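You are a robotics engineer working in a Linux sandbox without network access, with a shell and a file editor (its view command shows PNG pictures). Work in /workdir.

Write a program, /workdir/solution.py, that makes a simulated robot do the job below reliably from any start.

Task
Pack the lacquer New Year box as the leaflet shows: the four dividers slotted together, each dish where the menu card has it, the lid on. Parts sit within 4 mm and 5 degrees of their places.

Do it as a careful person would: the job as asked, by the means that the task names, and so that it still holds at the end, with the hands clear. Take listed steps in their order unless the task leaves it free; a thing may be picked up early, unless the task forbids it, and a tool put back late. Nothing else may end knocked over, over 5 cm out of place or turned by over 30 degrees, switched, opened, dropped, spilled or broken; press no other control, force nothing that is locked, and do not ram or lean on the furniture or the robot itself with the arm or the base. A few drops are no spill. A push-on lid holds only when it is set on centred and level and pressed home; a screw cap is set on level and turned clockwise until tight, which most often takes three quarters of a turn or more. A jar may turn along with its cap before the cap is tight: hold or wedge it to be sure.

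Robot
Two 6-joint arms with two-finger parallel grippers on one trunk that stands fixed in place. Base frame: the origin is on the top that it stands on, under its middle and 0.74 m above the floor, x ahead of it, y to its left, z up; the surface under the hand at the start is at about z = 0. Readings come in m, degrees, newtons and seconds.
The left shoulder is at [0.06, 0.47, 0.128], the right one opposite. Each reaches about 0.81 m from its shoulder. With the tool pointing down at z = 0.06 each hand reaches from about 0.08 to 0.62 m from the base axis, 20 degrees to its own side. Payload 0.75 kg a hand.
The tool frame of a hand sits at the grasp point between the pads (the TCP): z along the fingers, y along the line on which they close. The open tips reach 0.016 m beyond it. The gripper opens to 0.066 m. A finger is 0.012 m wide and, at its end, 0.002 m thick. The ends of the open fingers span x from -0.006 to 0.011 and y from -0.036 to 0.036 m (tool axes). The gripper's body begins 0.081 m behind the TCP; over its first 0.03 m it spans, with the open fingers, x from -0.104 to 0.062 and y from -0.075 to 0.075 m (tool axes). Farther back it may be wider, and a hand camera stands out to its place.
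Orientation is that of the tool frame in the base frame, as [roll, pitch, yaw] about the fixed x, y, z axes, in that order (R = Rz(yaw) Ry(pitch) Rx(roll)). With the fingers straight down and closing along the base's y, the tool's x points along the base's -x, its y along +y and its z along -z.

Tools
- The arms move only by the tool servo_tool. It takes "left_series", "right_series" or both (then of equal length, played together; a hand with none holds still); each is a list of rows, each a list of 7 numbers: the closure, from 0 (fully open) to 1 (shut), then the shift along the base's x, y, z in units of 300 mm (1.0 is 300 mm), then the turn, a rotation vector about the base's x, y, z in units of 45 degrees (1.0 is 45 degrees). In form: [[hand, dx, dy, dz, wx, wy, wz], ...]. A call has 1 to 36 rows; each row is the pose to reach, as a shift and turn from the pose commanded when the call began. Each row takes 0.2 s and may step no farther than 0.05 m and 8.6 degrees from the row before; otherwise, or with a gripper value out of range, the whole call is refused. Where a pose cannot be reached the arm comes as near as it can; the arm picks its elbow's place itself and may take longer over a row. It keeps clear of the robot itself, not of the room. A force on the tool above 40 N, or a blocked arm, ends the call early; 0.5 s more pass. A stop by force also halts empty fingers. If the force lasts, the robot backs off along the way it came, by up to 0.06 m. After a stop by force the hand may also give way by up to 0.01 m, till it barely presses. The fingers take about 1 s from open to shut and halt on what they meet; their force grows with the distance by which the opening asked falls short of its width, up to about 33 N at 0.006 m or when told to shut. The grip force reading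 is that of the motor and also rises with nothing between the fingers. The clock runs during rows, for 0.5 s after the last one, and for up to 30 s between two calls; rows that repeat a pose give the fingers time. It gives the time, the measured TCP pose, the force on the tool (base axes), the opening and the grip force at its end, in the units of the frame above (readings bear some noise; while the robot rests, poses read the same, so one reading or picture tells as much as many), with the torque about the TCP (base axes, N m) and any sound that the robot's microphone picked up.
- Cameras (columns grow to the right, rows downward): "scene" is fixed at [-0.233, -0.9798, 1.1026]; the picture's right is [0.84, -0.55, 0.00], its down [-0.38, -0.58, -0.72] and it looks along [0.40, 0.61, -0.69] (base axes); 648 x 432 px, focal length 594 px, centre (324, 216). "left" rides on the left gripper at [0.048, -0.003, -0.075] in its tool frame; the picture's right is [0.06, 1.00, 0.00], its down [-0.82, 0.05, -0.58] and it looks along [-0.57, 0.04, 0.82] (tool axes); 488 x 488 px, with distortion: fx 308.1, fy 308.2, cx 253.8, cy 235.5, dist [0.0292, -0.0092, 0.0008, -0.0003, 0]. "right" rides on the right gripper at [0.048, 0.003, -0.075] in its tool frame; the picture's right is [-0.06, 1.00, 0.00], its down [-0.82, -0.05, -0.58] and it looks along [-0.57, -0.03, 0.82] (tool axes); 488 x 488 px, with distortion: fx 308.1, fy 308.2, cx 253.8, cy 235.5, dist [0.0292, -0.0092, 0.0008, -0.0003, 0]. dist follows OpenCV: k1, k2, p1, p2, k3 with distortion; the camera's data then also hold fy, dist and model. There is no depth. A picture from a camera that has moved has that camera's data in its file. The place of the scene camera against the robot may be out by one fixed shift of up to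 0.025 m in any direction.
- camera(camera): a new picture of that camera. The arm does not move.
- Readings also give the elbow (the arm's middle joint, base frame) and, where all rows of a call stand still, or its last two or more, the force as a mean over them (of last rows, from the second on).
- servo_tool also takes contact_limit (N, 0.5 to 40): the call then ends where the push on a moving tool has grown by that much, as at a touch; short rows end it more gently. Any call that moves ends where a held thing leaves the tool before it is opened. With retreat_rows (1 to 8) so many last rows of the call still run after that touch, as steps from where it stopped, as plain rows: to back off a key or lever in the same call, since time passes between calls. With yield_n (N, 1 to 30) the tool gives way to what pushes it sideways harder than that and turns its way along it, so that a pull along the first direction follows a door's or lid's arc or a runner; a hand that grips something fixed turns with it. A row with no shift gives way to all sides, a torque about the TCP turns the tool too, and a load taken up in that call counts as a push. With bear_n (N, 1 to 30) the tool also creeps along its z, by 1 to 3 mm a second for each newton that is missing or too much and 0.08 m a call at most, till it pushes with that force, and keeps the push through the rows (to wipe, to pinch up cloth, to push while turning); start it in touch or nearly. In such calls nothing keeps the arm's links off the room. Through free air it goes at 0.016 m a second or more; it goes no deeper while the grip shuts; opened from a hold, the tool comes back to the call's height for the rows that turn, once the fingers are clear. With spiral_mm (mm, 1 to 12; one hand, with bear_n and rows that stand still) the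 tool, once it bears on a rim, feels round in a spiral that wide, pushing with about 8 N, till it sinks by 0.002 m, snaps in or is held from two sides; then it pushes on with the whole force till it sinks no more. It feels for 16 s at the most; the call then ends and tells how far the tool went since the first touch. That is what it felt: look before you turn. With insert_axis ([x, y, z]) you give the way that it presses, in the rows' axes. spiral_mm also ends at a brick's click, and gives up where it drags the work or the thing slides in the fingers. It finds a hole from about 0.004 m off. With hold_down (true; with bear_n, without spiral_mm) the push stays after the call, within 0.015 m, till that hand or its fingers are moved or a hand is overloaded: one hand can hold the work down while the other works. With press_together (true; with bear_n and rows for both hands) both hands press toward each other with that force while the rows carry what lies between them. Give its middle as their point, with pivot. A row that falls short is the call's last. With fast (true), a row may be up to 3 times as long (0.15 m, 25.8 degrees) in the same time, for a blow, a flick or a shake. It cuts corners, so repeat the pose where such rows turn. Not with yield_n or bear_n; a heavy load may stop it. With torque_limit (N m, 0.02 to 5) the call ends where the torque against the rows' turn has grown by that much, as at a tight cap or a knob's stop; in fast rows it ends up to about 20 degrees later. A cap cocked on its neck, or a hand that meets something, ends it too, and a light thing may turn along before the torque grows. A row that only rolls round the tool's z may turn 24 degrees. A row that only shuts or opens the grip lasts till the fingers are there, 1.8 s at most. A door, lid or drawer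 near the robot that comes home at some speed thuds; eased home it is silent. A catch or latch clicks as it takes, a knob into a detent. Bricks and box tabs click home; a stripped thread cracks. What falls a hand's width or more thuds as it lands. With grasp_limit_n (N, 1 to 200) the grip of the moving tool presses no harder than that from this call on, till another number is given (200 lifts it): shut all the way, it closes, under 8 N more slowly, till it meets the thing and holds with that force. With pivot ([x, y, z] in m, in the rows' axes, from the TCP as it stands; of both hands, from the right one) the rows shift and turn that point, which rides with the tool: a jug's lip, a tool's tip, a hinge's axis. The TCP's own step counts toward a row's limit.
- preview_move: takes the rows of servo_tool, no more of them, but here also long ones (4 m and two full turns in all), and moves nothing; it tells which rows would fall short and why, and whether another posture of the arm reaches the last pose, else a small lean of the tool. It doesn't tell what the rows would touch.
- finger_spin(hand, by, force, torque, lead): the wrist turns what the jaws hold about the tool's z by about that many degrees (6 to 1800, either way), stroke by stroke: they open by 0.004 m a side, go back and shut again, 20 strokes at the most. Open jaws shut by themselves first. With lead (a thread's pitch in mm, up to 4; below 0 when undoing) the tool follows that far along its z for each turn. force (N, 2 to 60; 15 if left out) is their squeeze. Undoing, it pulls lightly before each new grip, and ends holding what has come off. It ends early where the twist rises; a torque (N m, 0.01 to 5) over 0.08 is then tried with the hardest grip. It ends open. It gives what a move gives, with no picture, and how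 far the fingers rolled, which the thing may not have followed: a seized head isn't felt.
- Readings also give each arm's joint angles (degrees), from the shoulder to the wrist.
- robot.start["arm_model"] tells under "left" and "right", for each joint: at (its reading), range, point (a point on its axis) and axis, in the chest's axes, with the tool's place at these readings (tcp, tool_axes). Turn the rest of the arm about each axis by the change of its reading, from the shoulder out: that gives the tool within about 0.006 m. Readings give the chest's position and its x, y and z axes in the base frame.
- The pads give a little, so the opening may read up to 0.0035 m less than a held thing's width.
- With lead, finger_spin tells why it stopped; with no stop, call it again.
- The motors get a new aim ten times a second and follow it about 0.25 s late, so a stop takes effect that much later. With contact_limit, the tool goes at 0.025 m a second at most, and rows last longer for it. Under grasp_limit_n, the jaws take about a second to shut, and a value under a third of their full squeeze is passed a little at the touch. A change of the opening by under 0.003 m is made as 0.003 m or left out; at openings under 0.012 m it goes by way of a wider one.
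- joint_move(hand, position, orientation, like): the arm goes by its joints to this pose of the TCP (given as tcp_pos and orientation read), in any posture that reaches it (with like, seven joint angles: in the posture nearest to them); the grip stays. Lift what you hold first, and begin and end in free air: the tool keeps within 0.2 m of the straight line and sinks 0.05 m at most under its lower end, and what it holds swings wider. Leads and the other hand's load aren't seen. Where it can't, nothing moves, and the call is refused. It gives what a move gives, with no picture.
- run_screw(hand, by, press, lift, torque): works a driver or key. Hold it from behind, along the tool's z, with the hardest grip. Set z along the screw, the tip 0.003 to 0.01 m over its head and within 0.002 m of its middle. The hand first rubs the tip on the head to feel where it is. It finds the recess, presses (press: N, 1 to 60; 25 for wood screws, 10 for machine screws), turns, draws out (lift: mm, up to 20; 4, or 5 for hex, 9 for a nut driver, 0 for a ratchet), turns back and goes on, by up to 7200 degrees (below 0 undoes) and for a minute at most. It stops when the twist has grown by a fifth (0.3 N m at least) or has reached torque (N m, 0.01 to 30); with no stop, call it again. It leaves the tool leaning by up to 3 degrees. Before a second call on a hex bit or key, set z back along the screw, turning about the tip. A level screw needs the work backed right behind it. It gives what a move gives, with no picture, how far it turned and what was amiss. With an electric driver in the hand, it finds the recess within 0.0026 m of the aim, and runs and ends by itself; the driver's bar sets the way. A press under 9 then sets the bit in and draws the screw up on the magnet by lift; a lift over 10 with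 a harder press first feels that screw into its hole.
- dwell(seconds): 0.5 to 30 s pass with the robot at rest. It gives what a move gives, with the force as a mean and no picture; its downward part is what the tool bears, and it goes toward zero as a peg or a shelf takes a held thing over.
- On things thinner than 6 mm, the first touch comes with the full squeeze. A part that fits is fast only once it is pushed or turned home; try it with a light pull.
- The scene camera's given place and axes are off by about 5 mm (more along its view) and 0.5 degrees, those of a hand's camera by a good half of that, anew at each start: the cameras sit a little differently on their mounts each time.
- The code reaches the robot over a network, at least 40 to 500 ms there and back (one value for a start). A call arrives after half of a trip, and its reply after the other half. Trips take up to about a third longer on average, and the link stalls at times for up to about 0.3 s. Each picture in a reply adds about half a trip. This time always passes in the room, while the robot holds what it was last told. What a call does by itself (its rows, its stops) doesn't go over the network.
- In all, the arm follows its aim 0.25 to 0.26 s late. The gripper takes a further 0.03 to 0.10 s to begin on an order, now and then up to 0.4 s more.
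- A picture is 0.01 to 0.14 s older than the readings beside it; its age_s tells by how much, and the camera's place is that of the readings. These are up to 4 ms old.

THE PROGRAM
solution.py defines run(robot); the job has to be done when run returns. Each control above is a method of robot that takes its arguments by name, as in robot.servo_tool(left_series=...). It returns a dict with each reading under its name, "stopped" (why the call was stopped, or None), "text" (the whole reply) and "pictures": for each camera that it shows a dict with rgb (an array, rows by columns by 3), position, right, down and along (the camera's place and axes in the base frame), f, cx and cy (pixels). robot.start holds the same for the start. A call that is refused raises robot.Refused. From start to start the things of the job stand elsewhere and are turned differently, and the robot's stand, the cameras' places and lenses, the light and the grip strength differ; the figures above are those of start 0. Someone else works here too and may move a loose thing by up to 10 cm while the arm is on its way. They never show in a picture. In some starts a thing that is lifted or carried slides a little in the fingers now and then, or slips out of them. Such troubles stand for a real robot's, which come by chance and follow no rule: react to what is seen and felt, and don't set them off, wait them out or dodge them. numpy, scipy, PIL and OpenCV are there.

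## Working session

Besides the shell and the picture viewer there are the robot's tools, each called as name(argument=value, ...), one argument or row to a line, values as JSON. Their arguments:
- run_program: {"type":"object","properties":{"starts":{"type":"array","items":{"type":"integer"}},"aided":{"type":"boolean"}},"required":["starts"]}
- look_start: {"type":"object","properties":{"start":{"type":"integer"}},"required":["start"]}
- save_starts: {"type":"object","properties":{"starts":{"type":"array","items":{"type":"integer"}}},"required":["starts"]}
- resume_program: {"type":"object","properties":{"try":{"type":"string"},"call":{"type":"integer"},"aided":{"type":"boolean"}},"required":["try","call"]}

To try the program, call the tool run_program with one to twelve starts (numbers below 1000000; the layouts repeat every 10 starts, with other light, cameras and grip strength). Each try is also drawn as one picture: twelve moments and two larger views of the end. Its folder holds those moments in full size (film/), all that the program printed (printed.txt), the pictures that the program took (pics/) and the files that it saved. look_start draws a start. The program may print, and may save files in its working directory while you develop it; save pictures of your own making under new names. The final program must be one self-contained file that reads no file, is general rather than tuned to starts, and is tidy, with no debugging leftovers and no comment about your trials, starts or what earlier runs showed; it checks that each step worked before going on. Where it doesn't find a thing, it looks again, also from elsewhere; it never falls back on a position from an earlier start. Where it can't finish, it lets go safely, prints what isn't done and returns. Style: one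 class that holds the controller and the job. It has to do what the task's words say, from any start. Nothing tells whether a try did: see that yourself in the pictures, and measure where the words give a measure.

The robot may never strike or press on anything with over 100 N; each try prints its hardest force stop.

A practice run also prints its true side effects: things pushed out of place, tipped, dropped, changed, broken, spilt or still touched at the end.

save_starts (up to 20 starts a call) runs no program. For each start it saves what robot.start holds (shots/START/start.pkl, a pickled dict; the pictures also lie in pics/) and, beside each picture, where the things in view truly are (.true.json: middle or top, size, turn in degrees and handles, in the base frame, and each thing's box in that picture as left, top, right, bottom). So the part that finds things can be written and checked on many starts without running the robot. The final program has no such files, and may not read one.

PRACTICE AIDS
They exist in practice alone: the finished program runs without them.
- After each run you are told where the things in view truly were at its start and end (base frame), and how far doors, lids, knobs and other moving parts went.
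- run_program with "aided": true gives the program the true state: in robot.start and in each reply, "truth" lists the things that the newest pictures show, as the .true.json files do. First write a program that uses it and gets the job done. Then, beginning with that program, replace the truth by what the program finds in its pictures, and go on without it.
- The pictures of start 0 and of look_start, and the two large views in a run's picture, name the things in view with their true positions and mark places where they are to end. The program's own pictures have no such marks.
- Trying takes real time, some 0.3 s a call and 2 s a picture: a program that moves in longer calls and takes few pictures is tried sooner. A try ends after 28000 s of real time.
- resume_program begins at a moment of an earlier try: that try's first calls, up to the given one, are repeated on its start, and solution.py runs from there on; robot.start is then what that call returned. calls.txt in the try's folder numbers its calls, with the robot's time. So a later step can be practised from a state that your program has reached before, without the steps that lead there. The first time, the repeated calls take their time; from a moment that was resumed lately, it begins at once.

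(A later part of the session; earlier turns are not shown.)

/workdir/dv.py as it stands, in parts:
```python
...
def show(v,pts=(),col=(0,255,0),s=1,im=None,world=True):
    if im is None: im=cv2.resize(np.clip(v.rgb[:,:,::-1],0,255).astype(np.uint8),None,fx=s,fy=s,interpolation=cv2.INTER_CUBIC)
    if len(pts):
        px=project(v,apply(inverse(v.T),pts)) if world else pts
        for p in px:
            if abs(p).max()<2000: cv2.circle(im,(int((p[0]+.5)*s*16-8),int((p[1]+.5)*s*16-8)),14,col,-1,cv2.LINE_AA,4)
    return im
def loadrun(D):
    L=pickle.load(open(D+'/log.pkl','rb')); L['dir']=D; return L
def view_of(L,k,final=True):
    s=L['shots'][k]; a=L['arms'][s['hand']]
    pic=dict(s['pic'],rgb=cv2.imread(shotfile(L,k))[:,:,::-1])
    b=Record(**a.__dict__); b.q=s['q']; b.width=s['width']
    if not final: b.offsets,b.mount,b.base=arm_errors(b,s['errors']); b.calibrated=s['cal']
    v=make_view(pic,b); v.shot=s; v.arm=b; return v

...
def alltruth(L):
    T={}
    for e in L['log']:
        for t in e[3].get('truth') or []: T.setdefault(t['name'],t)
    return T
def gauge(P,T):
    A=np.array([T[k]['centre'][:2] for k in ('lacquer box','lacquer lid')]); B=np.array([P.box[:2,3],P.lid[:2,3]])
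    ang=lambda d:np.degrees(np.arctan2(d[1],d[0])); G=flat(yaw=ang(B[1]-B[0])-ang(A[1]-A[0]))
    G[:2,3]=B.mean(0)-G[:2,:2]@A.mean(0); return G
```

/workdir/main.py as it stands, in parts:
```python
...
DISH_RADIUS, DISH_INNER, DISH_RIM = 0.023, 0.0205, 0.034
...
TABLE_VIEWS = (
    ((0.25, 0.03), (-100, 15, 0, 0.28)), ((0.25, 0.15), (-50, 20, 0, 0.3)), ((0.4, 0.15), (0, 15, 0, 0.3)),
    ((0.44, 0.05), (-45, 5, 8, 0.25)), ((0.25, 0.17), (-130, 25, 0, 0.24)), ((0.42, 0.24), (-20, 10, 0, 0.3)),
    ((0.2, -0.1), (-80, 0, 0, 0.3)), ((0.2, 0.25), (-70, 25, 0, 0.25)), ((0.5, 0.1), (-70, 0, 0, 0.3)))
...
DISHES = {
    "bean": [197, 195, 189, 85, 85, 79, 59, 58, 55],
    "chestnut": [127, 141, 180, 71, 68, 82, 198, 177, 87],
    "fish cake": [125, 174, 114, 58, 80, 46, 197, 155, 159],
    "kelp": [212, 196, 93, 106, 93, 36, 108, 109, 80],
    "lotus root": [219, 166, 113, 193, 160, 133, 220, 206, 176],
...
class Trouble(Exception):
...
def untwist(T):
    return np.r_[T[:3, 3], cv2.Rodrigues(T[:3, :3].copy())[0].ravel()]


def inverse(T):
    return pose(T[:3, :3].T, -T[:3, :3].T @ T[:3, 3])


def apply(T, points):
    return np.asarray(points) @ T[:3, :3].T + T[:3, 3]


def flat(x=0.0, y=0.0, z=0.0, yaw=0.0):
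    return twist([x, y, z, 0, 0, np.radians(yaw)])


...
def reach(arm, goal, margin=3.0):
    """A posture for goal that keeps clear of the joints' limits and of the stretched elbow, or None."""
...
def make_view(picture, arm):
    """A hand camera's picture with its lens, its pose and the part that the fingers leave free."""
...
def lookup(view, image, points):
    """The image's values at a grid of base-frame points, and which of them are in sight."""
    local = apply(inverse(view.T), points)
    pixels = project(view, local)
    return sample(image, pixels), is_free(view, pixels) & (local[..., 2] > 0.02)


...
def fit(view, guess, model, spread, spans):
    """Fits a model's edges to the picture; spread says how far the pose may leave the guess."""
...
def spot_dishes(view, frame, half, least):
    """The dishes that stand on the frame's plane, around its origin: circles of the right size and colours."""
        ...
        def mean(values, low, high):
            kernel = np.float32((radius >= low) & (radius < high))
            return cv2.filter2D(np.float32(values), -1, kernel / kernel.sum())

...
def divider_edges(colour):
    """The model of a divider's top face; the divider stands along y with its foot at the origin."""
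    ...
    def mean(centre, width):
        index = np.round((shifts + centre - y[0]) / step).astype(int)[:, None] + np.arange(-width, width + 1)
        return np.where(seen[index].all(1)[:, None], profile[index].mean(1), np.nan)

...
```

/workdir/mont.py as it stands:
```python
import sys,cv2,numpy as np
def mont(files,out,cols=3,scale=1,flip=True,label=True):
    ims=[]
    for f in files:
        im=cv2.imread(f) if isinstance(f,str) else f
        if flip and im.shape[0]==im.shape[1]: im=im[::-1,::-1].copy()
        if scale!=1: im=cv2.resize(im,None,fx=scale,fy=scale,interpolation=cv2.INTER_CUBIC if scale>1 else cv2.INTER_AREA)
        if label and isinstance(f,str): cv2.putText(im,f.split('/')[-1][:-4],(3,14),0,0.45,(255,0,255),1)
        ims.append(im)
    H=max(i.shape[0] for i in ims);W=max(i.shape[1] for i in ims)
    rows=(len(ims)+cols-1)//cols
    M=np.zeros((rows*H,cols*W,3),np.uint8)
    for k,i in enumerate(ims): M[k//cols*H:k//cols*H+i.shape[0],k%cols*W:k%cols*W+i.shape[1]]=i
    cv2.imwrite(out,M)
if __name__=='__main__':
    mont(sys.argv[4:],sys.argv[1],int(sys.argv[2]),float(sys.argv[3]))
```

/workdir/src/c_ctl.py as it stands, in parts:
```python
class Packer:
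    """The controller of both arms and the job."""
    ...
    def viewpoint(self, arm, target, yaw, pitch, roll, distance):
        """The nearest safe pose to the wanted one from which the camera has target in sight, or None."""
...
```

```bash
cd /workdir; cat > an26.py <<'E'
from dv import *
import re
ims=[]
for D in sorted(glob.glob('runs/020_start4*')):
    L=loadrun(D); out=[]; last=None; cnt=0; k=-1
    for i,s in enumerate(L['shots']):
        if s['held'] is None or s['width']>.01: continue
        key=round(s['held'][0,3],6)
        if key!=last: last=key; cnt=0; k+=1; out.append('\n   ')
        cnt+=1
        if cnt>2 or k>4: continue
        v=view_of(L,i); T=v.tool@s['held']
        tr=[t for t in s['truth'] if 'divider' in t['name'] and 'rack' not in t['name']]
        colour=min(tr,key=lambda t:np.linalg.norm(np.array(t['centre'])-T[:3,3]))['name'].split()[0]
        f=fit(v,T,divider_edges(colour),[0.002,1e-4,0.0005,0.005,0.002,0.02],(10,5,3,2))
        d=untwist(inverse(T)@f.pose)*1e3; h=(inverse(v.tool)@f.pose)[:3,1]
        out.append('%d %s n%d/%.2f x %.2f z %.2f pitch %.1f yaw %.1f (abs %.1f) |'%(s['n'],colour[0],f.count,f.share,d[0],d[2],d[3],d[5],1e3*h[1]*np.sign(h[0])))
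        if D[-2:] in('44','49','41') and cnt==2 and k in (0,2) and f.count: ims.append(show(v,f.pixels,world=False))
    print(D[-2:],' '.join(out))
cv2.imwrite('v/a.png',np.vstack([np.hstack(ims[0:3]),np.hstack(ims[3:6])]))
E
python3 an26.py
```

```text
40 
    41 g n20/0.44 x 0.09 z 0.10 pitch 0.0 yaw -13.6 (abs 8.4) | 47 g n20/0.44 x -0.00 z 0.08 pitch 0.2 yaw -13.2 (abs 8.0) | 
    94 g n31/0.69 x 0.04 z 0.16 pitch 0.0 yaw -8.9 (abs 8.2) | 100 g n10/0.22 x -0.12 z 0.10 pitch -0.1 yaw -6.7 (abs 6.1) | 
    140 b n30/0.68 x 0.30 z 0.12 pitch -0.3 yaw -3.9 (abs 5.4) | 146 b n13/0.30 x -0.21 z 0.02 pitch -0.0 yaw 5.7 (abs -4.2) | 
    205 b n39/0.87 x 0.29 z 0.01 pitch -0.2 yaw -2.8 (abs 4.6) | 211 b n19/0.42 x 0.25 z 0.04 pitch -0.1 yaw -7.7 (abs 9.5) | 
    261 b n9/0.21 x -0.02 z -0.02 pitch 0.2 yaw -6.1 (abs 5.5) |
41 
    42 g n14/0.30 x 0.09 z 0.02 pitch -0.3 yaw -6.5 (abs 6.7) | 49 g n15/0.32 x -0.08 z 0.03 pitch 0.0 yaw -8.3 (abs 8.5) | 
    90 g n14/0.33 x -0.15 z 0.06 pitch 0.1 yaw -4.1 (abs 3.2) | 96 g n17/0.40 x -0.17 z 0.15 pitch 0.0 yaw -2.2 (abs 1.2) | 
    142 b n34/0.79 x 0.19 z -0.15 pitch -0.1 yaw -3.1 (abs -1.0) | 148 b n13/0.31 x -0.23 z -0.04 pitch 0.2 yaw 7.1 (abs -11.2) | 
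    196 b n35/0.81 x -0.08 z -0.17 pitch 0.0 yaw 1.4 (abs 1.7) | 202 b n17/0.40 x 0.04 z -0.14 pitch 0.2 yaw 2.7 (abs 0.4) | 
    264 b n7/0.16 x 0.22 z -0.08 pitch -0.1 yaw -4.7 (abs 6.6) |
42 
    47 g n22/0.67 x 0.28 z 0.21 pitch 0.3 yaw 0.4 (abs 3.1) | 53 g n23/0.70 x 0.27 z 0.19 pitch 0.4 yaw 2.5 (abs 1.0) | 
    100 g n30/0.65 x 0.17 z 0.15 pitch -0.1 yaw -2.7 (abs -0.5) | 106 g n20/0.43 x 0.15 z 0.17 pitch -0.2 yaw -4.4 (abs 1.2) | 
    150 b n37/0.84 x 0.31 z -0.04 pitch -0.3 yaw -1.4 (abs 4.5) | 156 b n26/0.59 x 0.30 z -0.04 pitch -0.2 yaw 0.9 (abs 2.2) | 
    203 b n7/0.16 x -0.31 z 0.03 pitch -0.1 yaw -0.4 (abs 0.8) | 
    240 b n9/0.20 x 0.06 z -0.05 pitch -0.1 yaw -1.6 (abs -0.3) | 
    
    
   
43 
    56 g n19/0.63 x 0.09 z 0.14 pitch 0.1 yaw 3.0 (abs 0.7) | 62 g n20/0.67 x 0.09 z 0.13 pitch 0.2 yaw 3.1 (abs 0.5) | 
    108 g n37/0.80 x -0.11 z 0.17 pitch -0.2 yaw 1.0 (abs -0.1) | 114 g n42/0.89 x -0.01 z 0.18 pitch 0.1 yaw 0.7 (abs 0.2) | 
    153 b n35/0.76 x 0.09 z 0.07 pitch -0.3 yaw 0.3 (abs -2.8) | 159 b n18/0.39 x 0.10 z 0.05 pitch -0.0 yaw -1.9 (abs -0.6) | 
    206 b n35/0.76 x 0.13 z 0.06 pitch -0.4 yaw -3.3 (abs 2.9) | 212 b n16/0.35 x -0.16 z -0.01 pitch 0.1 yaw 7.2 (abs -7.6) |
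44 
    57 g n39/0.71 x -0.36 z 0.27 pitch 0.8 yaw -7.8 (abs 6.6) | 64 g n14/0.25 x -0.69 z 0.15 pitch 0.6 yaw -16.0 (abs 14.8) | 
    113 g n23/0.50 x 0.08 z 0.19 pitch -0.0 yaw -4.1 (abs 5.5) | 119 g n23/0.50 x 0.09 z 0.18 pitch -0.2 yaw -5.5 (abs 6.9) | 
    170 g n28/0.62 x 0.03 z 0.02 pitch 0.5 yaw -5.4 (abs 8.6) | 
    202 b n26/0.58 x 0.03 z 0.07 pitch -0.4 yaw -6.9 (abs 7.9) | 208 b n21/0.47 x 0.31 z -0.00 pitch -0.1 yaw -15.1 (abs 16.0) | 
    262 b n13/0.30 x 0.10 z -0.00 pitch -0.1 yaw -3.4 (abs 2.0) | 
    
    
    
    
    
   
46 
    40 g n28/0.65 x -0.22 z 0.15 pitch 0.4 yaw -2.2 (abs 6.2) | 46 g n22/0.50 x -0.14 z 0.09 pitch 0.1 yaw -5.0 (abs 9.1) | 
    96 g n29/0.66 x -0.17 z 0.15 pitch 0.4 yaw 0.9 (abs 9.0) | 102 g n25/0.57 x -0.19 z 0.18 pitch 0.1 yaw 2.0 (abs 8.0) | 
    150 b n35/0.78 x 0.09 z -0.06 pitch -0.1 yaw -6.9 (abs 4.1) | 156 b n24/0.53 x 0.03 z -0.05 pitch -0.2 yaw -7.3 (abs 4.5) | 
    201 b n39/0.89 x 0.13 z 0.01 pitch -0.1 yaw -3.6 (abs 2.1) | 207 b n14/0.32 x 0.20 z 0.01 pitch -0.3 yaw -9.3 (abs 7.8) |
48 
    48 g n15/0.28 x -0.31 z 0.05 pitch 0.2 yaw -10.5 (abs 12.0) | 55 g n13/0.24 x -0.35 z 0.05 pitch 0.1 yaw -11.5 (abs 13.0) | 
    100 g n22/0.49 x -0.23 z 0.12 pitch 0.2 yaw -2.7 (abs 8.6) | 106 g n22/0.48 x -0.33 z 0.10 pitch 0.3 yaw -2.4 (abs 8.3) | 
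    148 b n34/0.76 x 0.15 z -0.17 pitch -0.1 yaw 0.1 (abs 4.6) | 154 b n25/0.56 x 0.11 z -0.17 pitch 0.0 yaw -1.2 (abs 5.8) | 
    197 b n14/0.31 x -0.12 z -0.04 pitch -0.2 yaw -5.6 (abs 9.0) | 
    232 b n14/0.32 x -0.09 z 0.03 pitch -0.1 yaw -6.9 (abs 4.9) | 
    
    
   
49 
    66 g n12/0.52 x -0.18 z 0.06 pitch 0.2 yaw -3.8 (abs 2.9) | 73 g n11/0.46 x -0.64 z 0.03 pitch 0.1 yaw -2.0 (abs 1.1) | 
    115 g n21/0.47 x 0.03 z 0.09 pitch -0.2 yaw -2.3 (abs 2.6) | 121 g n9/0.20 x -0.12 z 0.04 pitch 0.2 yaw 5.4 (abs -5.1) | 
    164 b n38/0.84 x 0.10 z 0.04 pitch -0.3 yaw 5.2 (abs 0.5) | 170 b n29/0.64 x 0.12 z 0.02 pitch -0.3 yaw 4.2 (abs 1.5) | 
    221 b n44/0.98 x 0.14 z -0.02 pitch -0.1 yaw -3.4 (abs 1.5) | 227 b n9/0.24 x -0.81 z 0.00 pitch 0.0 yaw 20.7 (abs -22.6) | 
    270 b n17/0.38 x 0.07 z 0.03 pitch -0.1 yaw -5.9 (abs 7.5) | 
   Traceback (most recent call last):
  File "/workdir/an26.py", line 20, in <module>
    cv2.imwrite('v/a.png',np.vstack([np.hstack(ims[0:3]),np.hstack(ims[3:6])]))
                          ~~~~~~~~~^^^^^^^^^^^^^^^^^^^^^^^^^^^^^^^^^^^^^^^^^^^
    return _nx.concatenate(arrs, 0, dtype=dtype, casting=casting)
           ~~~~~~~~~~~~~~~^^^^^^^^^^^^^^^^^^^^^^^^^^^^^^^^^^^^^^^
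ValueError: all the input array dimensions except for the concatenation axis must match exactly, but along dimension 1, the array at index 0 has size 1464 and the array at index 1 has size 976
```

View /workdir/v/a.png

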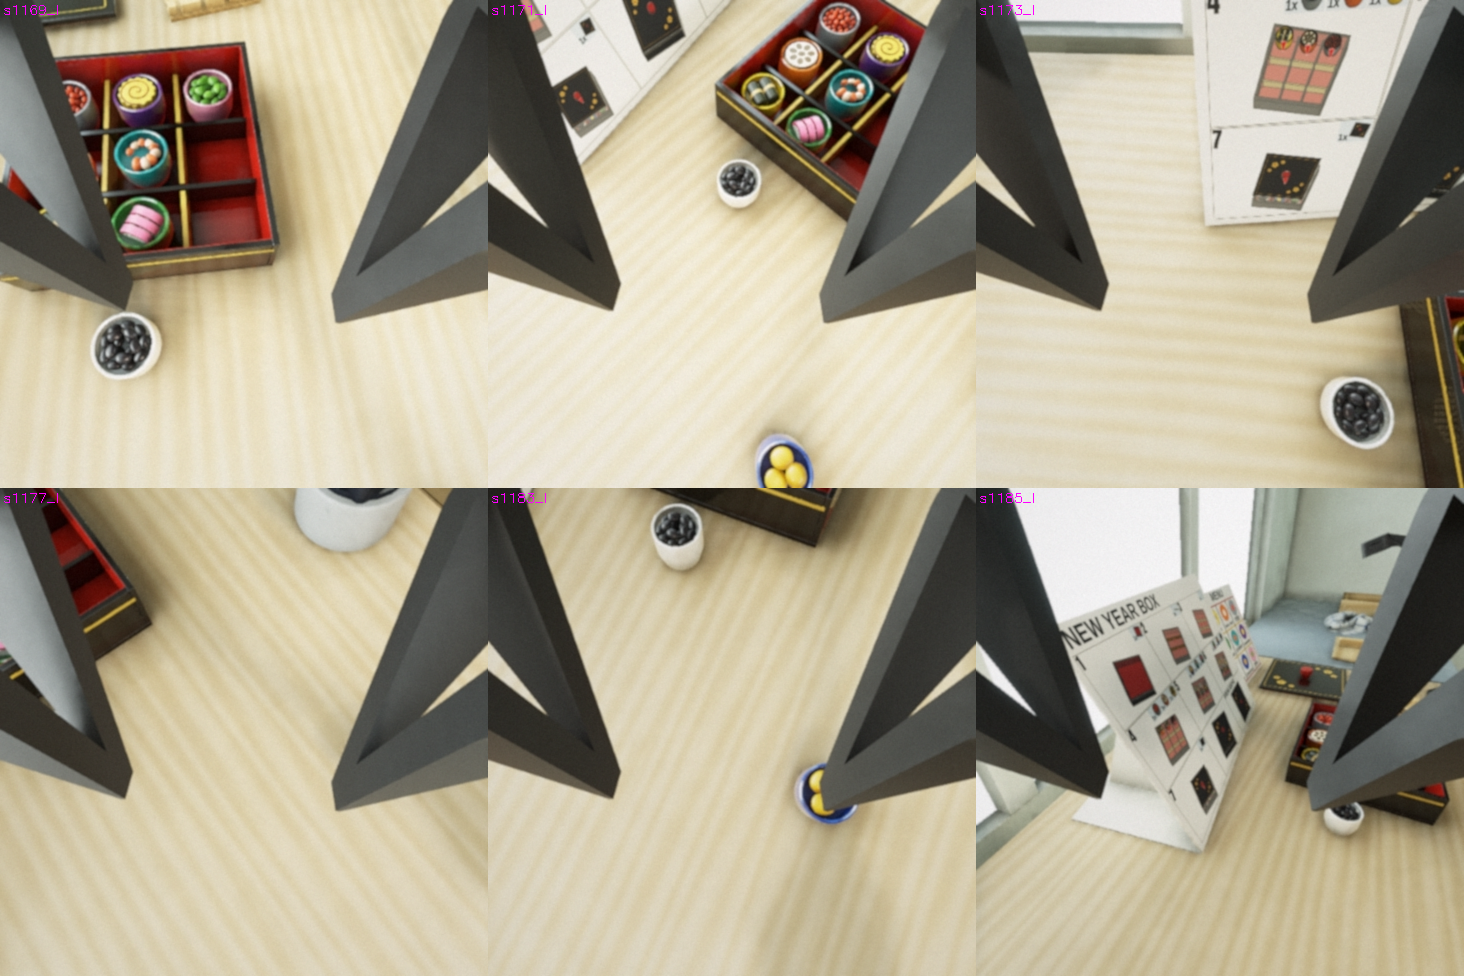

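```bash
cd /workdir; cat > an27.py <<'E'
from dv import *
class R: start=pickle.load(open('shots/0/start.pkl','rb'))
P=Packer(R); a=P.left; a.calibrated=True; pic=R.start['pictures']['left']
xs,ys=np.arange(0.06,0.64,.02),np.arange(-.2,.381,.02)
G=np.stack([*np.meshgrid(xs,ys,indexing='ij'),np.full((len(xs),len(ys)),.034)],-1)
ok=(np.linalg.norm(G[...,:2]-[.06,.47],axis=2)>.17)&~((G[...,0]>.24)&(G[...,1]<-.1))&~((G[...,0]>.54)&(G[...,1]<.1))&~((G[...,0]<.13)&(abs(G[...,1])<.07))
def cover(t,an):
    T=P.viewpoint(a,np.r_[t,.03],*an)
    if T is None: return None
    q0=a.q; a.q=reach(a,T); v=make_view(pic,a); a.q=q0
    m=np.ones(G.shape[:2],bool)
    for k in range(8):
        m&=lookup(v,v.red,G+.03*np.array([np.cos(k*.785),np.sin(k*.785),0]))[1]
    d=G-v.T[:3,3]; r=np.linalg.norm(d,axis=2)
    return m&(-d[...,2]/r>.66)&(r<.42)&ok,T
def pr(c):
    for row,o in zip(c[::-1,::-1],ok[::-1,::-1]): print(''.join(str(min(x,9)) if k else ' ' for x,k in zip(row,o)).replace('0','.'))
cnt=0
for t,an in TABLE_VIEWS[:5]:
    r=cover(t,an); print(t,an,r and (r[0].sum(),r[1][:3,3])); cnt=cnt+r[0]
pr(cnt)
C=[]
for x in np.arange(.1,.61,.05):
  for y in np.arange(-.15,.36,.05):
    for yaw in (-135,-90,-45,0):
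      for pitch in (0,15,30):
        r=cover((x,y),(yaw,pitch,0,.32))
        if r and r[1][1,3]>0.05: C.append(((round(x,2),round(y,2)),(yaw,pitch,0,.32),r[0],r[1]))
print(len(C),ok.sum())
for k in range(8):
    w=np.where(cnt==0,5,np.where(cnt==1,1,.1))
    b=max(C,key=lambda c:(c[2]*w).sum()); cnt=cnt+b[2]; print(b[:2],b[3][:3,3],((cnt==0)&ok).sum(),((cnt==1)&ok).sum())
pr(cnt)
E
time python3 an27.py
```

```text
(0.25, 0.03) (-100, 15, 0, 0.28) (np.int64(146), array([0.26, 0.04, 0.22]))
(0.25, 0.15) (-50, 20, 0, 0.3) (np.int64(216), array([0.25, 0.15, 0.24]))
(0.4, 0.15) (0, 15, 0, 0.3) (np.int64(185), array([0.38, 0.15, 0.24]))
(0.44, 0.05) (-45, 5, 8, 0.25) (np.int64(78), array([0.38, 0.08, 0.18]))
(0.25, 0.17) (-130, 25, 0, 0.24) (np.int64(127), array([0.24, 0.15, 0.18]))
.......1111111                
.....111111111                
....1111111111                
.....111111111                
.....111111111                
......11111111112111....      
......1111211112211111..      
.......1112211122211111.      
.......11122213322221111      
........1122223222222111      
........11122332222221..      
........111123323321111.      
........1112234333111111      
..1.....1112334333112111      
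...122111122333343222111      
...222111223223334322111      
...222212223223333332122      
..1122222333322222222222      
...111122222222222222221      
....11222222233322221111      
.....1222222233332211111      
.....1211222232222222221111111
 ...11111112222221222222111111
  ..11..1112222211112222111111
   ..1...111232111111121111111
   .......111321111111.1111111
    .......11333       ..11111
    ........1233       ...111.
    .........122       .....1.
    ..........11       .......
816 671
((np.float64(0.2), np.float64(0.3)), (0, 30, 0, 0.32)) [0.24 0.3  0.26] 82 314
((np.float64(0.4), np.float64(0.3)), (0, 30, 0, 0.32)) [0.4  0.3  0.22] 44 263
((np.float64(0.15), np.float64(0.05)), (0, 15, 0, 0.32)) [0.21 0.05 0.25] 20 230
((np.float64(0.25), np.float64(0.35)), (-135, 30, 0, 0.32)) [0.22 0.32 0.26] 16 168
((np.float64(0.55), np.float64(-0.05)), (-45, 15, 0, 0.32)) [0.42 0.08 0.28] 7 129
((np.float64(0.2), np.float64(0.05)), (-90, 15, 0, 0.32)) [0.2  0.06 0.22] 4 77
((np.float64(0.5), np.float64(0.25)), (-135, 30, 0, 0.32)) [0.42 0.17 0.23] 4 34
((np.float64(0.25), np.float64(0.2)), (0, 30, 0, 0.32)) [0.29 0.2  0.26] 4 27
11222223333332                
12222333333222                
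22223333332222                
22222333321222                
22222333332222                
222233444322333232221111      
223333444342233442222211      
344444454344323443222221      
344444454454435533332222      
334455444455445443333222      
234444534444455334433211      
233444445554566455543332      
333444444555567555333333      
234344324545766555223332      
333465444566766664333232      
333555444567766645433222      
333555545467756444443222      
334344444456754333333333      
222333343335544433334432      
222233554333455544443222      
222224554443555554443222      
232234533444674455554332222222
 33344443334566654553333222222
  3344333334577654443333222222
   334333444687554442232222222
   333333344587543332212222222
    334442244775       2233222
    223333334675       1223221
    222333222454       111212.
    111222222333       1111...
real	1m3.225s
user	1m2.191s
sys	0m1.050s
```

```bash
cd /workdir; cat > an28.py <<'E'
from dv import *
import main, os
F=[]
def colours(view,T):
    angle=np.linspace(0,2*np.pi,48,endpoint=False); out=[]
    for radii in ([0.021,0.022],[0.017,0.0183,0.0195],np.sqrt(np.linspace(0.06,0.94,8))*0.015):
        x,y=np.outer(radii,np.cos(angle)),np.outer(radii,np.sin(angle))
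        values,seen=lookup(view,view.rgb,apply(T,np.stack([x,y,0*x+DISH_RIM],-1)))
        if seen.mean()<.7: return None
        out.append(np.log(np.maximum(values[seen],0)+20).mean(0))
    return np.array(out)
main.dish_kinds=lambda v,T:np.zeros(9)
for D in sorted(glob.glob('runs/018_start3*')+glob.glob('runs/020_start4*')):
    L=loadrun(D); T=alltruth(L); ck=pickle.load(open(D+'/ck_survey.pkl','rb'))[1]; G=gauge(Record(box=ck['box'],lid=ck['lid']),T)
    for i,s in enumerate(L['shots']):
        if s['held'] is not None or not s['cal'] or s['n']<150 or (i%2 and s['hand']=='right'): continue
        v=None
        for t in s['truth'] or []:
            if not t['name'].endswith(' dish') or t['tilt']>2 or t['foot_top_z'][0]>.007: continue
            v=v or view_of(L,i); P=G@flat(*t['centre'][:2],t['foot_top_z'][0])
            d=P[:3,3]+[0,0,.034]-v.T[:3,3]; r=np.linalg.norm(d)
            if r>.42 or -d[2]/r<.6 or colours(v,P) is None: continue
            f=spot_dishes(v,P,0.005,0.0)
            c=colours(v,f[0].pose) if f else None
            if c is not None: F.append((D[-2:],t['name'][:-5],r,-d[2]/r,f[0].score,c,P[2,3]>.003))
pickle.dump(F,open('dishset2.pkl','wb')); print(len(F))
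E
time python3 an28.py; cat > an29.py <<'E'
from dv import *
F=pickle.load(open('dishset2.pkl','rb')); N=list(DISHES)
X=np.array([f[5] for f in F]); y=np.array([N.index(f[1]) for f in F]); r=np.array([f[2] for f in F]); sc=np.array([f[4] for f in F])
def dist(R):
    d=X[:,None]-R; l=d.mean(3,keepdims=True); e=l.mean(2,keepdims=True)
    return np.sqrt(sum((p**2).sum((2,3)) for p in((d-l)/.1,(l-e)/.25,e/.35)))
def rep(R):
    D=dist(R); own=D[np.arange(len(y)),y]; D[np.arange(len(y)),y]=99; m=D.min(1)-own
    for k,n in enumerate(N): print('%-10s n%4d own %s margin %s score %s'%(n,(y==k).sum(),np.percentile(own[y==k],[50,95,100]),np.percentile(m[y==k],[0,2,50]),np.percentile(sc[y==k],[0,2,50])))
rep(np.log(np.reshape(list(DISHES.values()),(-1,3,3))+20))
R=np.array([(X[(y==k)&(r<.2)].mean(0)+X[(y==k)&(r>=.2)].mean(0))/2 for k in range(9)]); rep(R)
for n,c in zip(N,R): print('    "%s": %s,'%(n,(np.exp(c)-20).round().astype(int).ravel().tolist()))
E
python3 an29.py
```

```text
1653
bean       n 254 own [0.72 1.45 1.75] margin [2.73 2.87 3.98] score [0.52 0.58 0.81]
chestnut   n 115 own [2.12 3.86 4.37] margin [1.34 2.05 4.3 ] score [0.66 0.72 0.9 ]
fish cake  n 140 own [1.28 2.26 3.66] margin [0.77 1.17 2.84] score [0.55 0.56 0.82]
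kelp       n 220 own [1.64 3.55 5.09] margin [-0.24  0.75  4.46] score [0.56 0.61 0.81]
lotus root n 185 own [2.47 3.91 5.11] margin [-0.47  0.1   2.46] score [0.58 0.65 0.85]
omelette   n 177 own [1.93 3.14 5.45] margin [-2.31  0.43  2.32] score [0.02 0.52 0.85]
pea        n 183 own [1.51 2.37 4.57] margin [-0.99  1.32  2.91] score [0.17 0.59 0.83]
prawn      n 214 own [3.76 6.02 7.04] margin [1.86 2.19 2.65] score [0.6  0.68 0.89]
roe        n 165 own [1.36 4.79 7.65] margin [-4.67 -1.47  5.17] score [0.25 0.26 0.79]
bean       n 254 own [0.61 1.45 1.68] margin [3.46 3.64 5.08] score [0.52 0.58 0.81]
chestnut   n 115 own [1.39 2.59 3.75] margin [1.25 2.   5.33] score [0.66 0.72 0.9 ]
fish cake  n 140 own [1.05 2.2  3.57] margin [2.36 2.6  4.62] score [0.55 0.56 0.82]
kelp       n 220 own [1.71 3.42 4.31] margin [-0.7   0.2   3.36] score [0.56 0.61 0.81]
lotus root n 185 own [1.35 2.5  3.65] margin [1.18 2.03 4.32] score [0.58 0.65 0.85]
omelette   n 177 own [1.82 3.12 5.76] margin [-2.26  1.45  2.78] score [0.02 0.52 0.85]
pea        n 183 own [1.12 2.02 4.96] margin [-0.81  1.84  3.32] score [0.17 0.59 0.83]
prawn      n 214 own [1.5  2.77 3.51] margin [0.46 1.93 5.23] score [0.6  0.68 0.89]
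roe        n 165 own [1.65 4.3  7.1 ] margin [-3.59 -0.57  5.15] score [0.25 0.26 0.79]
    "bean": [226, 226, 220, 92, 93, 87, 61, 60, 58],
    "chestnut": [106, 127, 181, 47, 51, 67, 186, 163, 70],
    "fish cake": [114, 165, 106, 52, 71, 42, 184, 135, 146],
    "kelp": [211, 196, 88, 95, 83, 27, 94, 95, 67],
    "lotus root": [216, 150, 82, 164, 129, 96, 204, 193, 166],
    "omelette": [147, 112, 157, 103, 81, 59, 230, 218, 130],
    "pea": [216, 182, 186, 107, 90, 70, 106, 153, 63],
    "prawn": [95, 181, 176, 43, 85, 78, 144, 153, 128],
    "roe": [178, 173, 161, 122, 73, 55, 168, 80, 48],
real	0m17.586s
user	0m14.497s
sys	0m3.008s
```

```bash
cd /workdir; cat >> an29.py <<'E'
D=dist(R); own=D[np.arange(len(y)),y]; D[np.arange(len(y)),y]=99; m=D.min(1)-own
print([(F[i][0],F[i][1][:4],round(r[i],2),round(F[i][3],2),round(float(sc[i]),2),N[D[i].argmin()][:4],round(float(m[i]),1)) for i in np.where(m<.6)[0]])
E
python3 an29.py | tail -1 | sed 's/np.float64//g'
```

```text
[('30', 'pea', (0.26), (1.0), 0.2, 'omel', -0.6), ('30', 'omel', (0.26), (0.97), 0.07, 'bean', -2.3), ('31', 'pea', (0.26), (1.0), 0.17, 'omel', -0.5), ('33', 'kelp', (0.36), (0.62), 0.74, 'lotu', 0.4), ('33', 'kelp', (0.37), (0.62), 0.72, 'lotu', 0.5), ('33', 'kelp', (0.37), (0.62), 0.74, 'lotu', 0.5), ('34', 'roe', (0.15), (0.91), 0.38, 'omel', -1.4), ('34', 'roe', (0.26), (0.89), 0.3, 'omel', -0.2), ('34', 'roe', (0.36), (0.88), 0.33, 'omel', 0.2), ('34', 'roe', (0.26), (0.9), 0.29, 'omel', -0.6), ('34', 'roe', (0.36), (0.88), 0.31, 'omel', 0.3), ('34', 'roe', (0.26), (0.9), 0.28, 'omel', -0.5), ('34', 'roe', (0.36), (0.88), 0.3, 'omel', 0.3), ('34', 'roe', (0.18), (0.97), 0.27, 'pea', 0.4), ('34', 'roe', (0.23), (0.99), 0.36, 'kelp', -3.6), ('34', 'roe', (0.32), (0.93), 0.28, 'omel', -1.9), ('34',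 'praw', (0.36), (0.69), 0.67, 'fish', 0.5), ('34', 'roe', (0.26), (0.9), 0.27, 'omel', -0.3), ('34', 'roe', (0.26), (0.89), 0.28, 'omel', -0.2), ('34', 'roe', (0.26), (0.9), 0.28, 'omel', -0.5), ('34', 'roe', (0.26), (0.89), 0.27, 'omel', -0.4), ('34', 'roe', (0.26), (0.89), 0.28, 'omel', -0.3), ('34', 'roe', (0.26), (0.9), 0.26, 'omel', -0.5), ('34', 'roe', (0.26), (0.89), 0.26, 'omel', -0.4), ('34', 'roe', (0.26), (0.89), 0.28, 'omel', -0.4), ('34', 'roe', (0.26), (0.9), 0.28, 'omel', -0.5), ('39', 'kelp', (0.41), (0.73), 0.6, 'lotu', -0.0), ('39', 'kelp', (0.27), (0.87), 0.64, 'lotu', -0.1), ('39', 'omel', (0.27), (0.97), 0.02, 'bean', -1.9), ('40', 'pea', (0.26), (1.0), 0.2, 'bean', -0.8), ('44', 'kelp', (0.36), (0.81), 0.7, 'lotu', -0.7), ('44', 'kelp', (0.33), (0.88), 0.7, 'lotu', -0.5), ('44', 'kelp', (0.41), (0.78), 0.74, 'lotu', 0.1)]
```

```bash
cd /workdir; for d in runs/020_start4*; do sed -n '/MARK 2 /,/MARK 4/p' $d/out.txt | tr -d '[]' | awk -v d=${d: -2} '/lower/&&!l{l=$9;x=$4;y=$5} /track box/&&l{b=$8} /seated/&&l{printf "%s miss_yaw %s xy %s %s box %s seated x %.1f yaw %.1f\n",d,l,x,y,b,$5,$6*10; l=0}'; done
```

```text
40 miss_yaw -0.5 xy -0.65 -0.13 box -0.33 seated x 0.8 yaw -2.6
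40 miss_yaw -2.11 xy 0.09 -0.31 box -0.66 seated x 0.3 yaw -0.2
41 miss_yaw 3.41 xy -1. -0.05 box -2.47 seated x 0.8 yaw -1.9
41 miss_yaw 0.25 xy 0. 0.15 box 2.03 seated x -0.3 yaw -2.0
42 miss_yaw 1.18 xy -0.11 0.55 box 0.6 seated x 0.7 yaw -0.5
42 miss_yaw -1.8 xy 0.66 -0.51 box -0.41 seated x 0.3 yaw 1.0
43 miss_yaw 1.7 xy -0.24 -0.58 box -0.93 seated x 0.7 yaw 1.8
43 miss_yaw 3.26 xy 0.25 0.32 box 0.14 seated x -0.1 yaw 1.7
44 miss_yaw -3.12 xy -0.73 -0.11 box -2.96 seated x 1.3 yaw 0.1
44 miss_yaw 2.42 xy -0.47 -0.5 box 0.89 seated x 1.2 yaw -2.9
44 miss_yaw 0.32 xy 0.33 -0.25 box -0.03 seated x -0.2 yaw 4.5
46 miss_yaw 0.17 xy -0.21 -0.18 box 0.91 seated x 1.2 yaw -1.3
46 miss_yaw 0.45 xy 0.61 0.56 box -0.03 seated x 0.2 yaw 1.1
48 miss_yaw 2.82 xy -0.61 -0.15 box 0.41 seated x 0.8 yaw -0.8
48 miss_yaw 1.99 xy 0.58 -0.24 box 0.41 seated x 0.1 yaw -3.6
49 miss_yaw -2.87 xy -0.11 -0.63 box -0.71 seated x 1.3 yaw 2.7
49 miss_yaw -1.89 xy 0.24 -0.01 box 0.36 seated x 0.1 yaw 0.6
```

```bash
cd /workdir; cat > an30.py <<'E'
from dv import *
ims=[]
for D,n in (('40',41),('40',94),('40',140),('48',48),('48',100),('48',148),('43',108),('43',153),('44',113),('44',119)):
    L=loadrun('runs/020_start'+D); i=[s['n'] for s in L['shots']].index(n); s=L['shots'][i]; v=view_of(L,i); T=v.tool@s['held']
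    if (inverse(T)@v.T)[1,3]>(inverse(T)@v.tool)[1,3]: T=T@flat(yaw=180)
    y,x=np.meshgrid(np.arange(.105,-.06,-.0002),np.arange(-.007,.007,.0001),indexing='ij')
    im,ok=lookup(v,v.rgb,apply(T,np.stack([x,y,0*x+.024],-1))); im=np.ascontiguousarray(np.clip(im*(.6+.4*ok[...,None]),0,255).astype(np.uint8)[...,::-1])
    im[::6,50]=im[::6,90]=(255,0,255); cv2.putText(im,'%s/%d'%(D,n),(2,12),0,.45,(255,255,0)); ims.append(im)
cv2.imwrite('v/a.png',np.hstack(ims))
E
python3 an30.py
```

```text
(no output)
```

View /workdir/v/a.png

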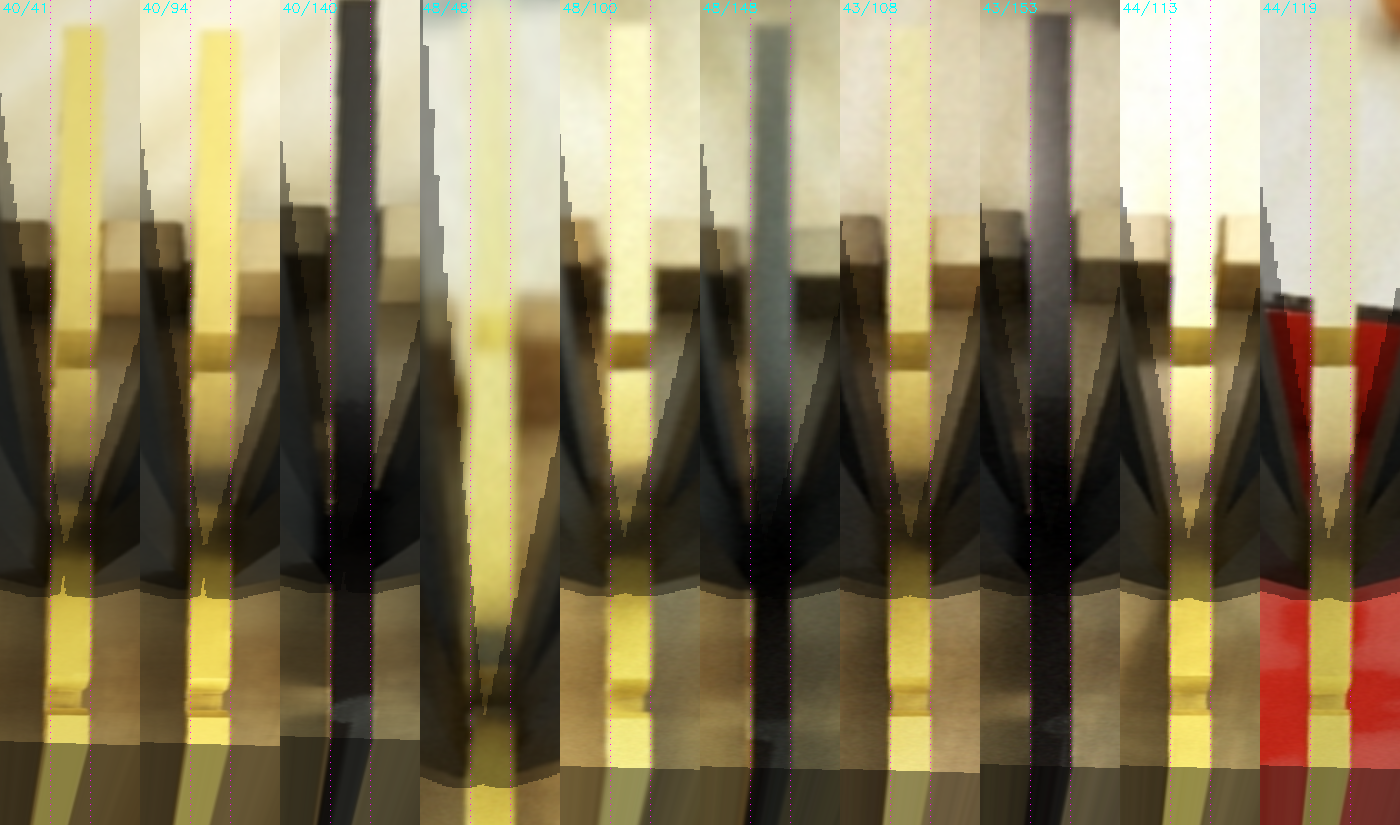

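```bash
cd /workdir; for d in runs/020_start4*; do sed -n '/MARK 4 /,/MARK 6/p' $d/out.txt | tr -d '[]' | awk -v d=${d: -2} '/^[0-9]+ divider/{v=$3" shift "$5" clar "$6} /lower/&&!l{l=$3" z "$6} /lower/{n++} /track box/&&l&&v{printf "%s %s | lower %s n %d | box %s %s %s\n",d,v,l,n,$6,$7,$8; l=0;n=0;v=0}'; done; python3 - <<'E'
from dv import *
L=loadrun('runs/020_start40'); ims=[]
for s_i,s in enumerate(L['shots']):
    if s['n'] in(128,130,131,132,133,140,146,194,195,196,197): ims.append(s['file'])
print([f[-10:] for f in ims])
E
```

```text
40 56 shift -0.0002 clar 1.6559 | lower -0.004 z -1.89 n 1 | box 0.19 -0. -0.12
40 57 shift -0.0005 clar 1.6724 | lower -0.004 z -3.07 n 1 | box -0.02 0.19 0.2
41 63 shift 0.0003 clar 1.6377 | lower -0.004 z -3.87 n 1 | box -0.17 0.16 -0.93
41 60 shift -0.0002 clar 1.6012 | lower 0.008 z -3.97 n 7 | box -0.06 0.52 -1.63
42 66 shift -0.0005 clar 1.7619 | lower -0.004 z -4.37 n 1 | box 0.03 0.02 -0.06
43 60 shift -0.0002 clar 1.6186 | lower -0.004 z -3.25 n 1 | box 0.26 0.01 -0.67
43 57 shift -0.0002 clar 1.6773 | lower -0.004 z -4.82 n 1 | box 0.17 -0.22 -0.33
44 67 shift -0.0005 clar 1.7014 | lower -0.004 z -4.05 n 1 | box -0.2 0.34 0.8
44 67 shift -0.0002 clar 1.7494 | lower 0.009 z -3.43 n 8 | box 0.07 -0.34 -0.21
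46 64 shift -0.0005 clar 1.5882 | lower -0.004 z -3.42 n 1 | box -0.1 -0.01 -0.65
46 64 shift -0.0002 clar 1.6739 | lower -0.004 z -2.61 n 1 | box -0. 0.15 0.38
48 59 shift -0.0005 clar 1.3913 | lower -0.004 z -3.74 n 1 | box 0.07 0.45 -0.43
49 58 shift -0.0005 clar 1.7284 | lower -0.004 z -3.48 n 1 | box -0.09 0.06 0.15
49 63 shift -0.0002 clar 1.7315 | lower -0.004 z -3.37 n 1 | box 0.01 -0.01 -0.02
['s128_r.png', 's131_r.png', 's140_r.png', 's146_r.png', 's195_r.png']
```

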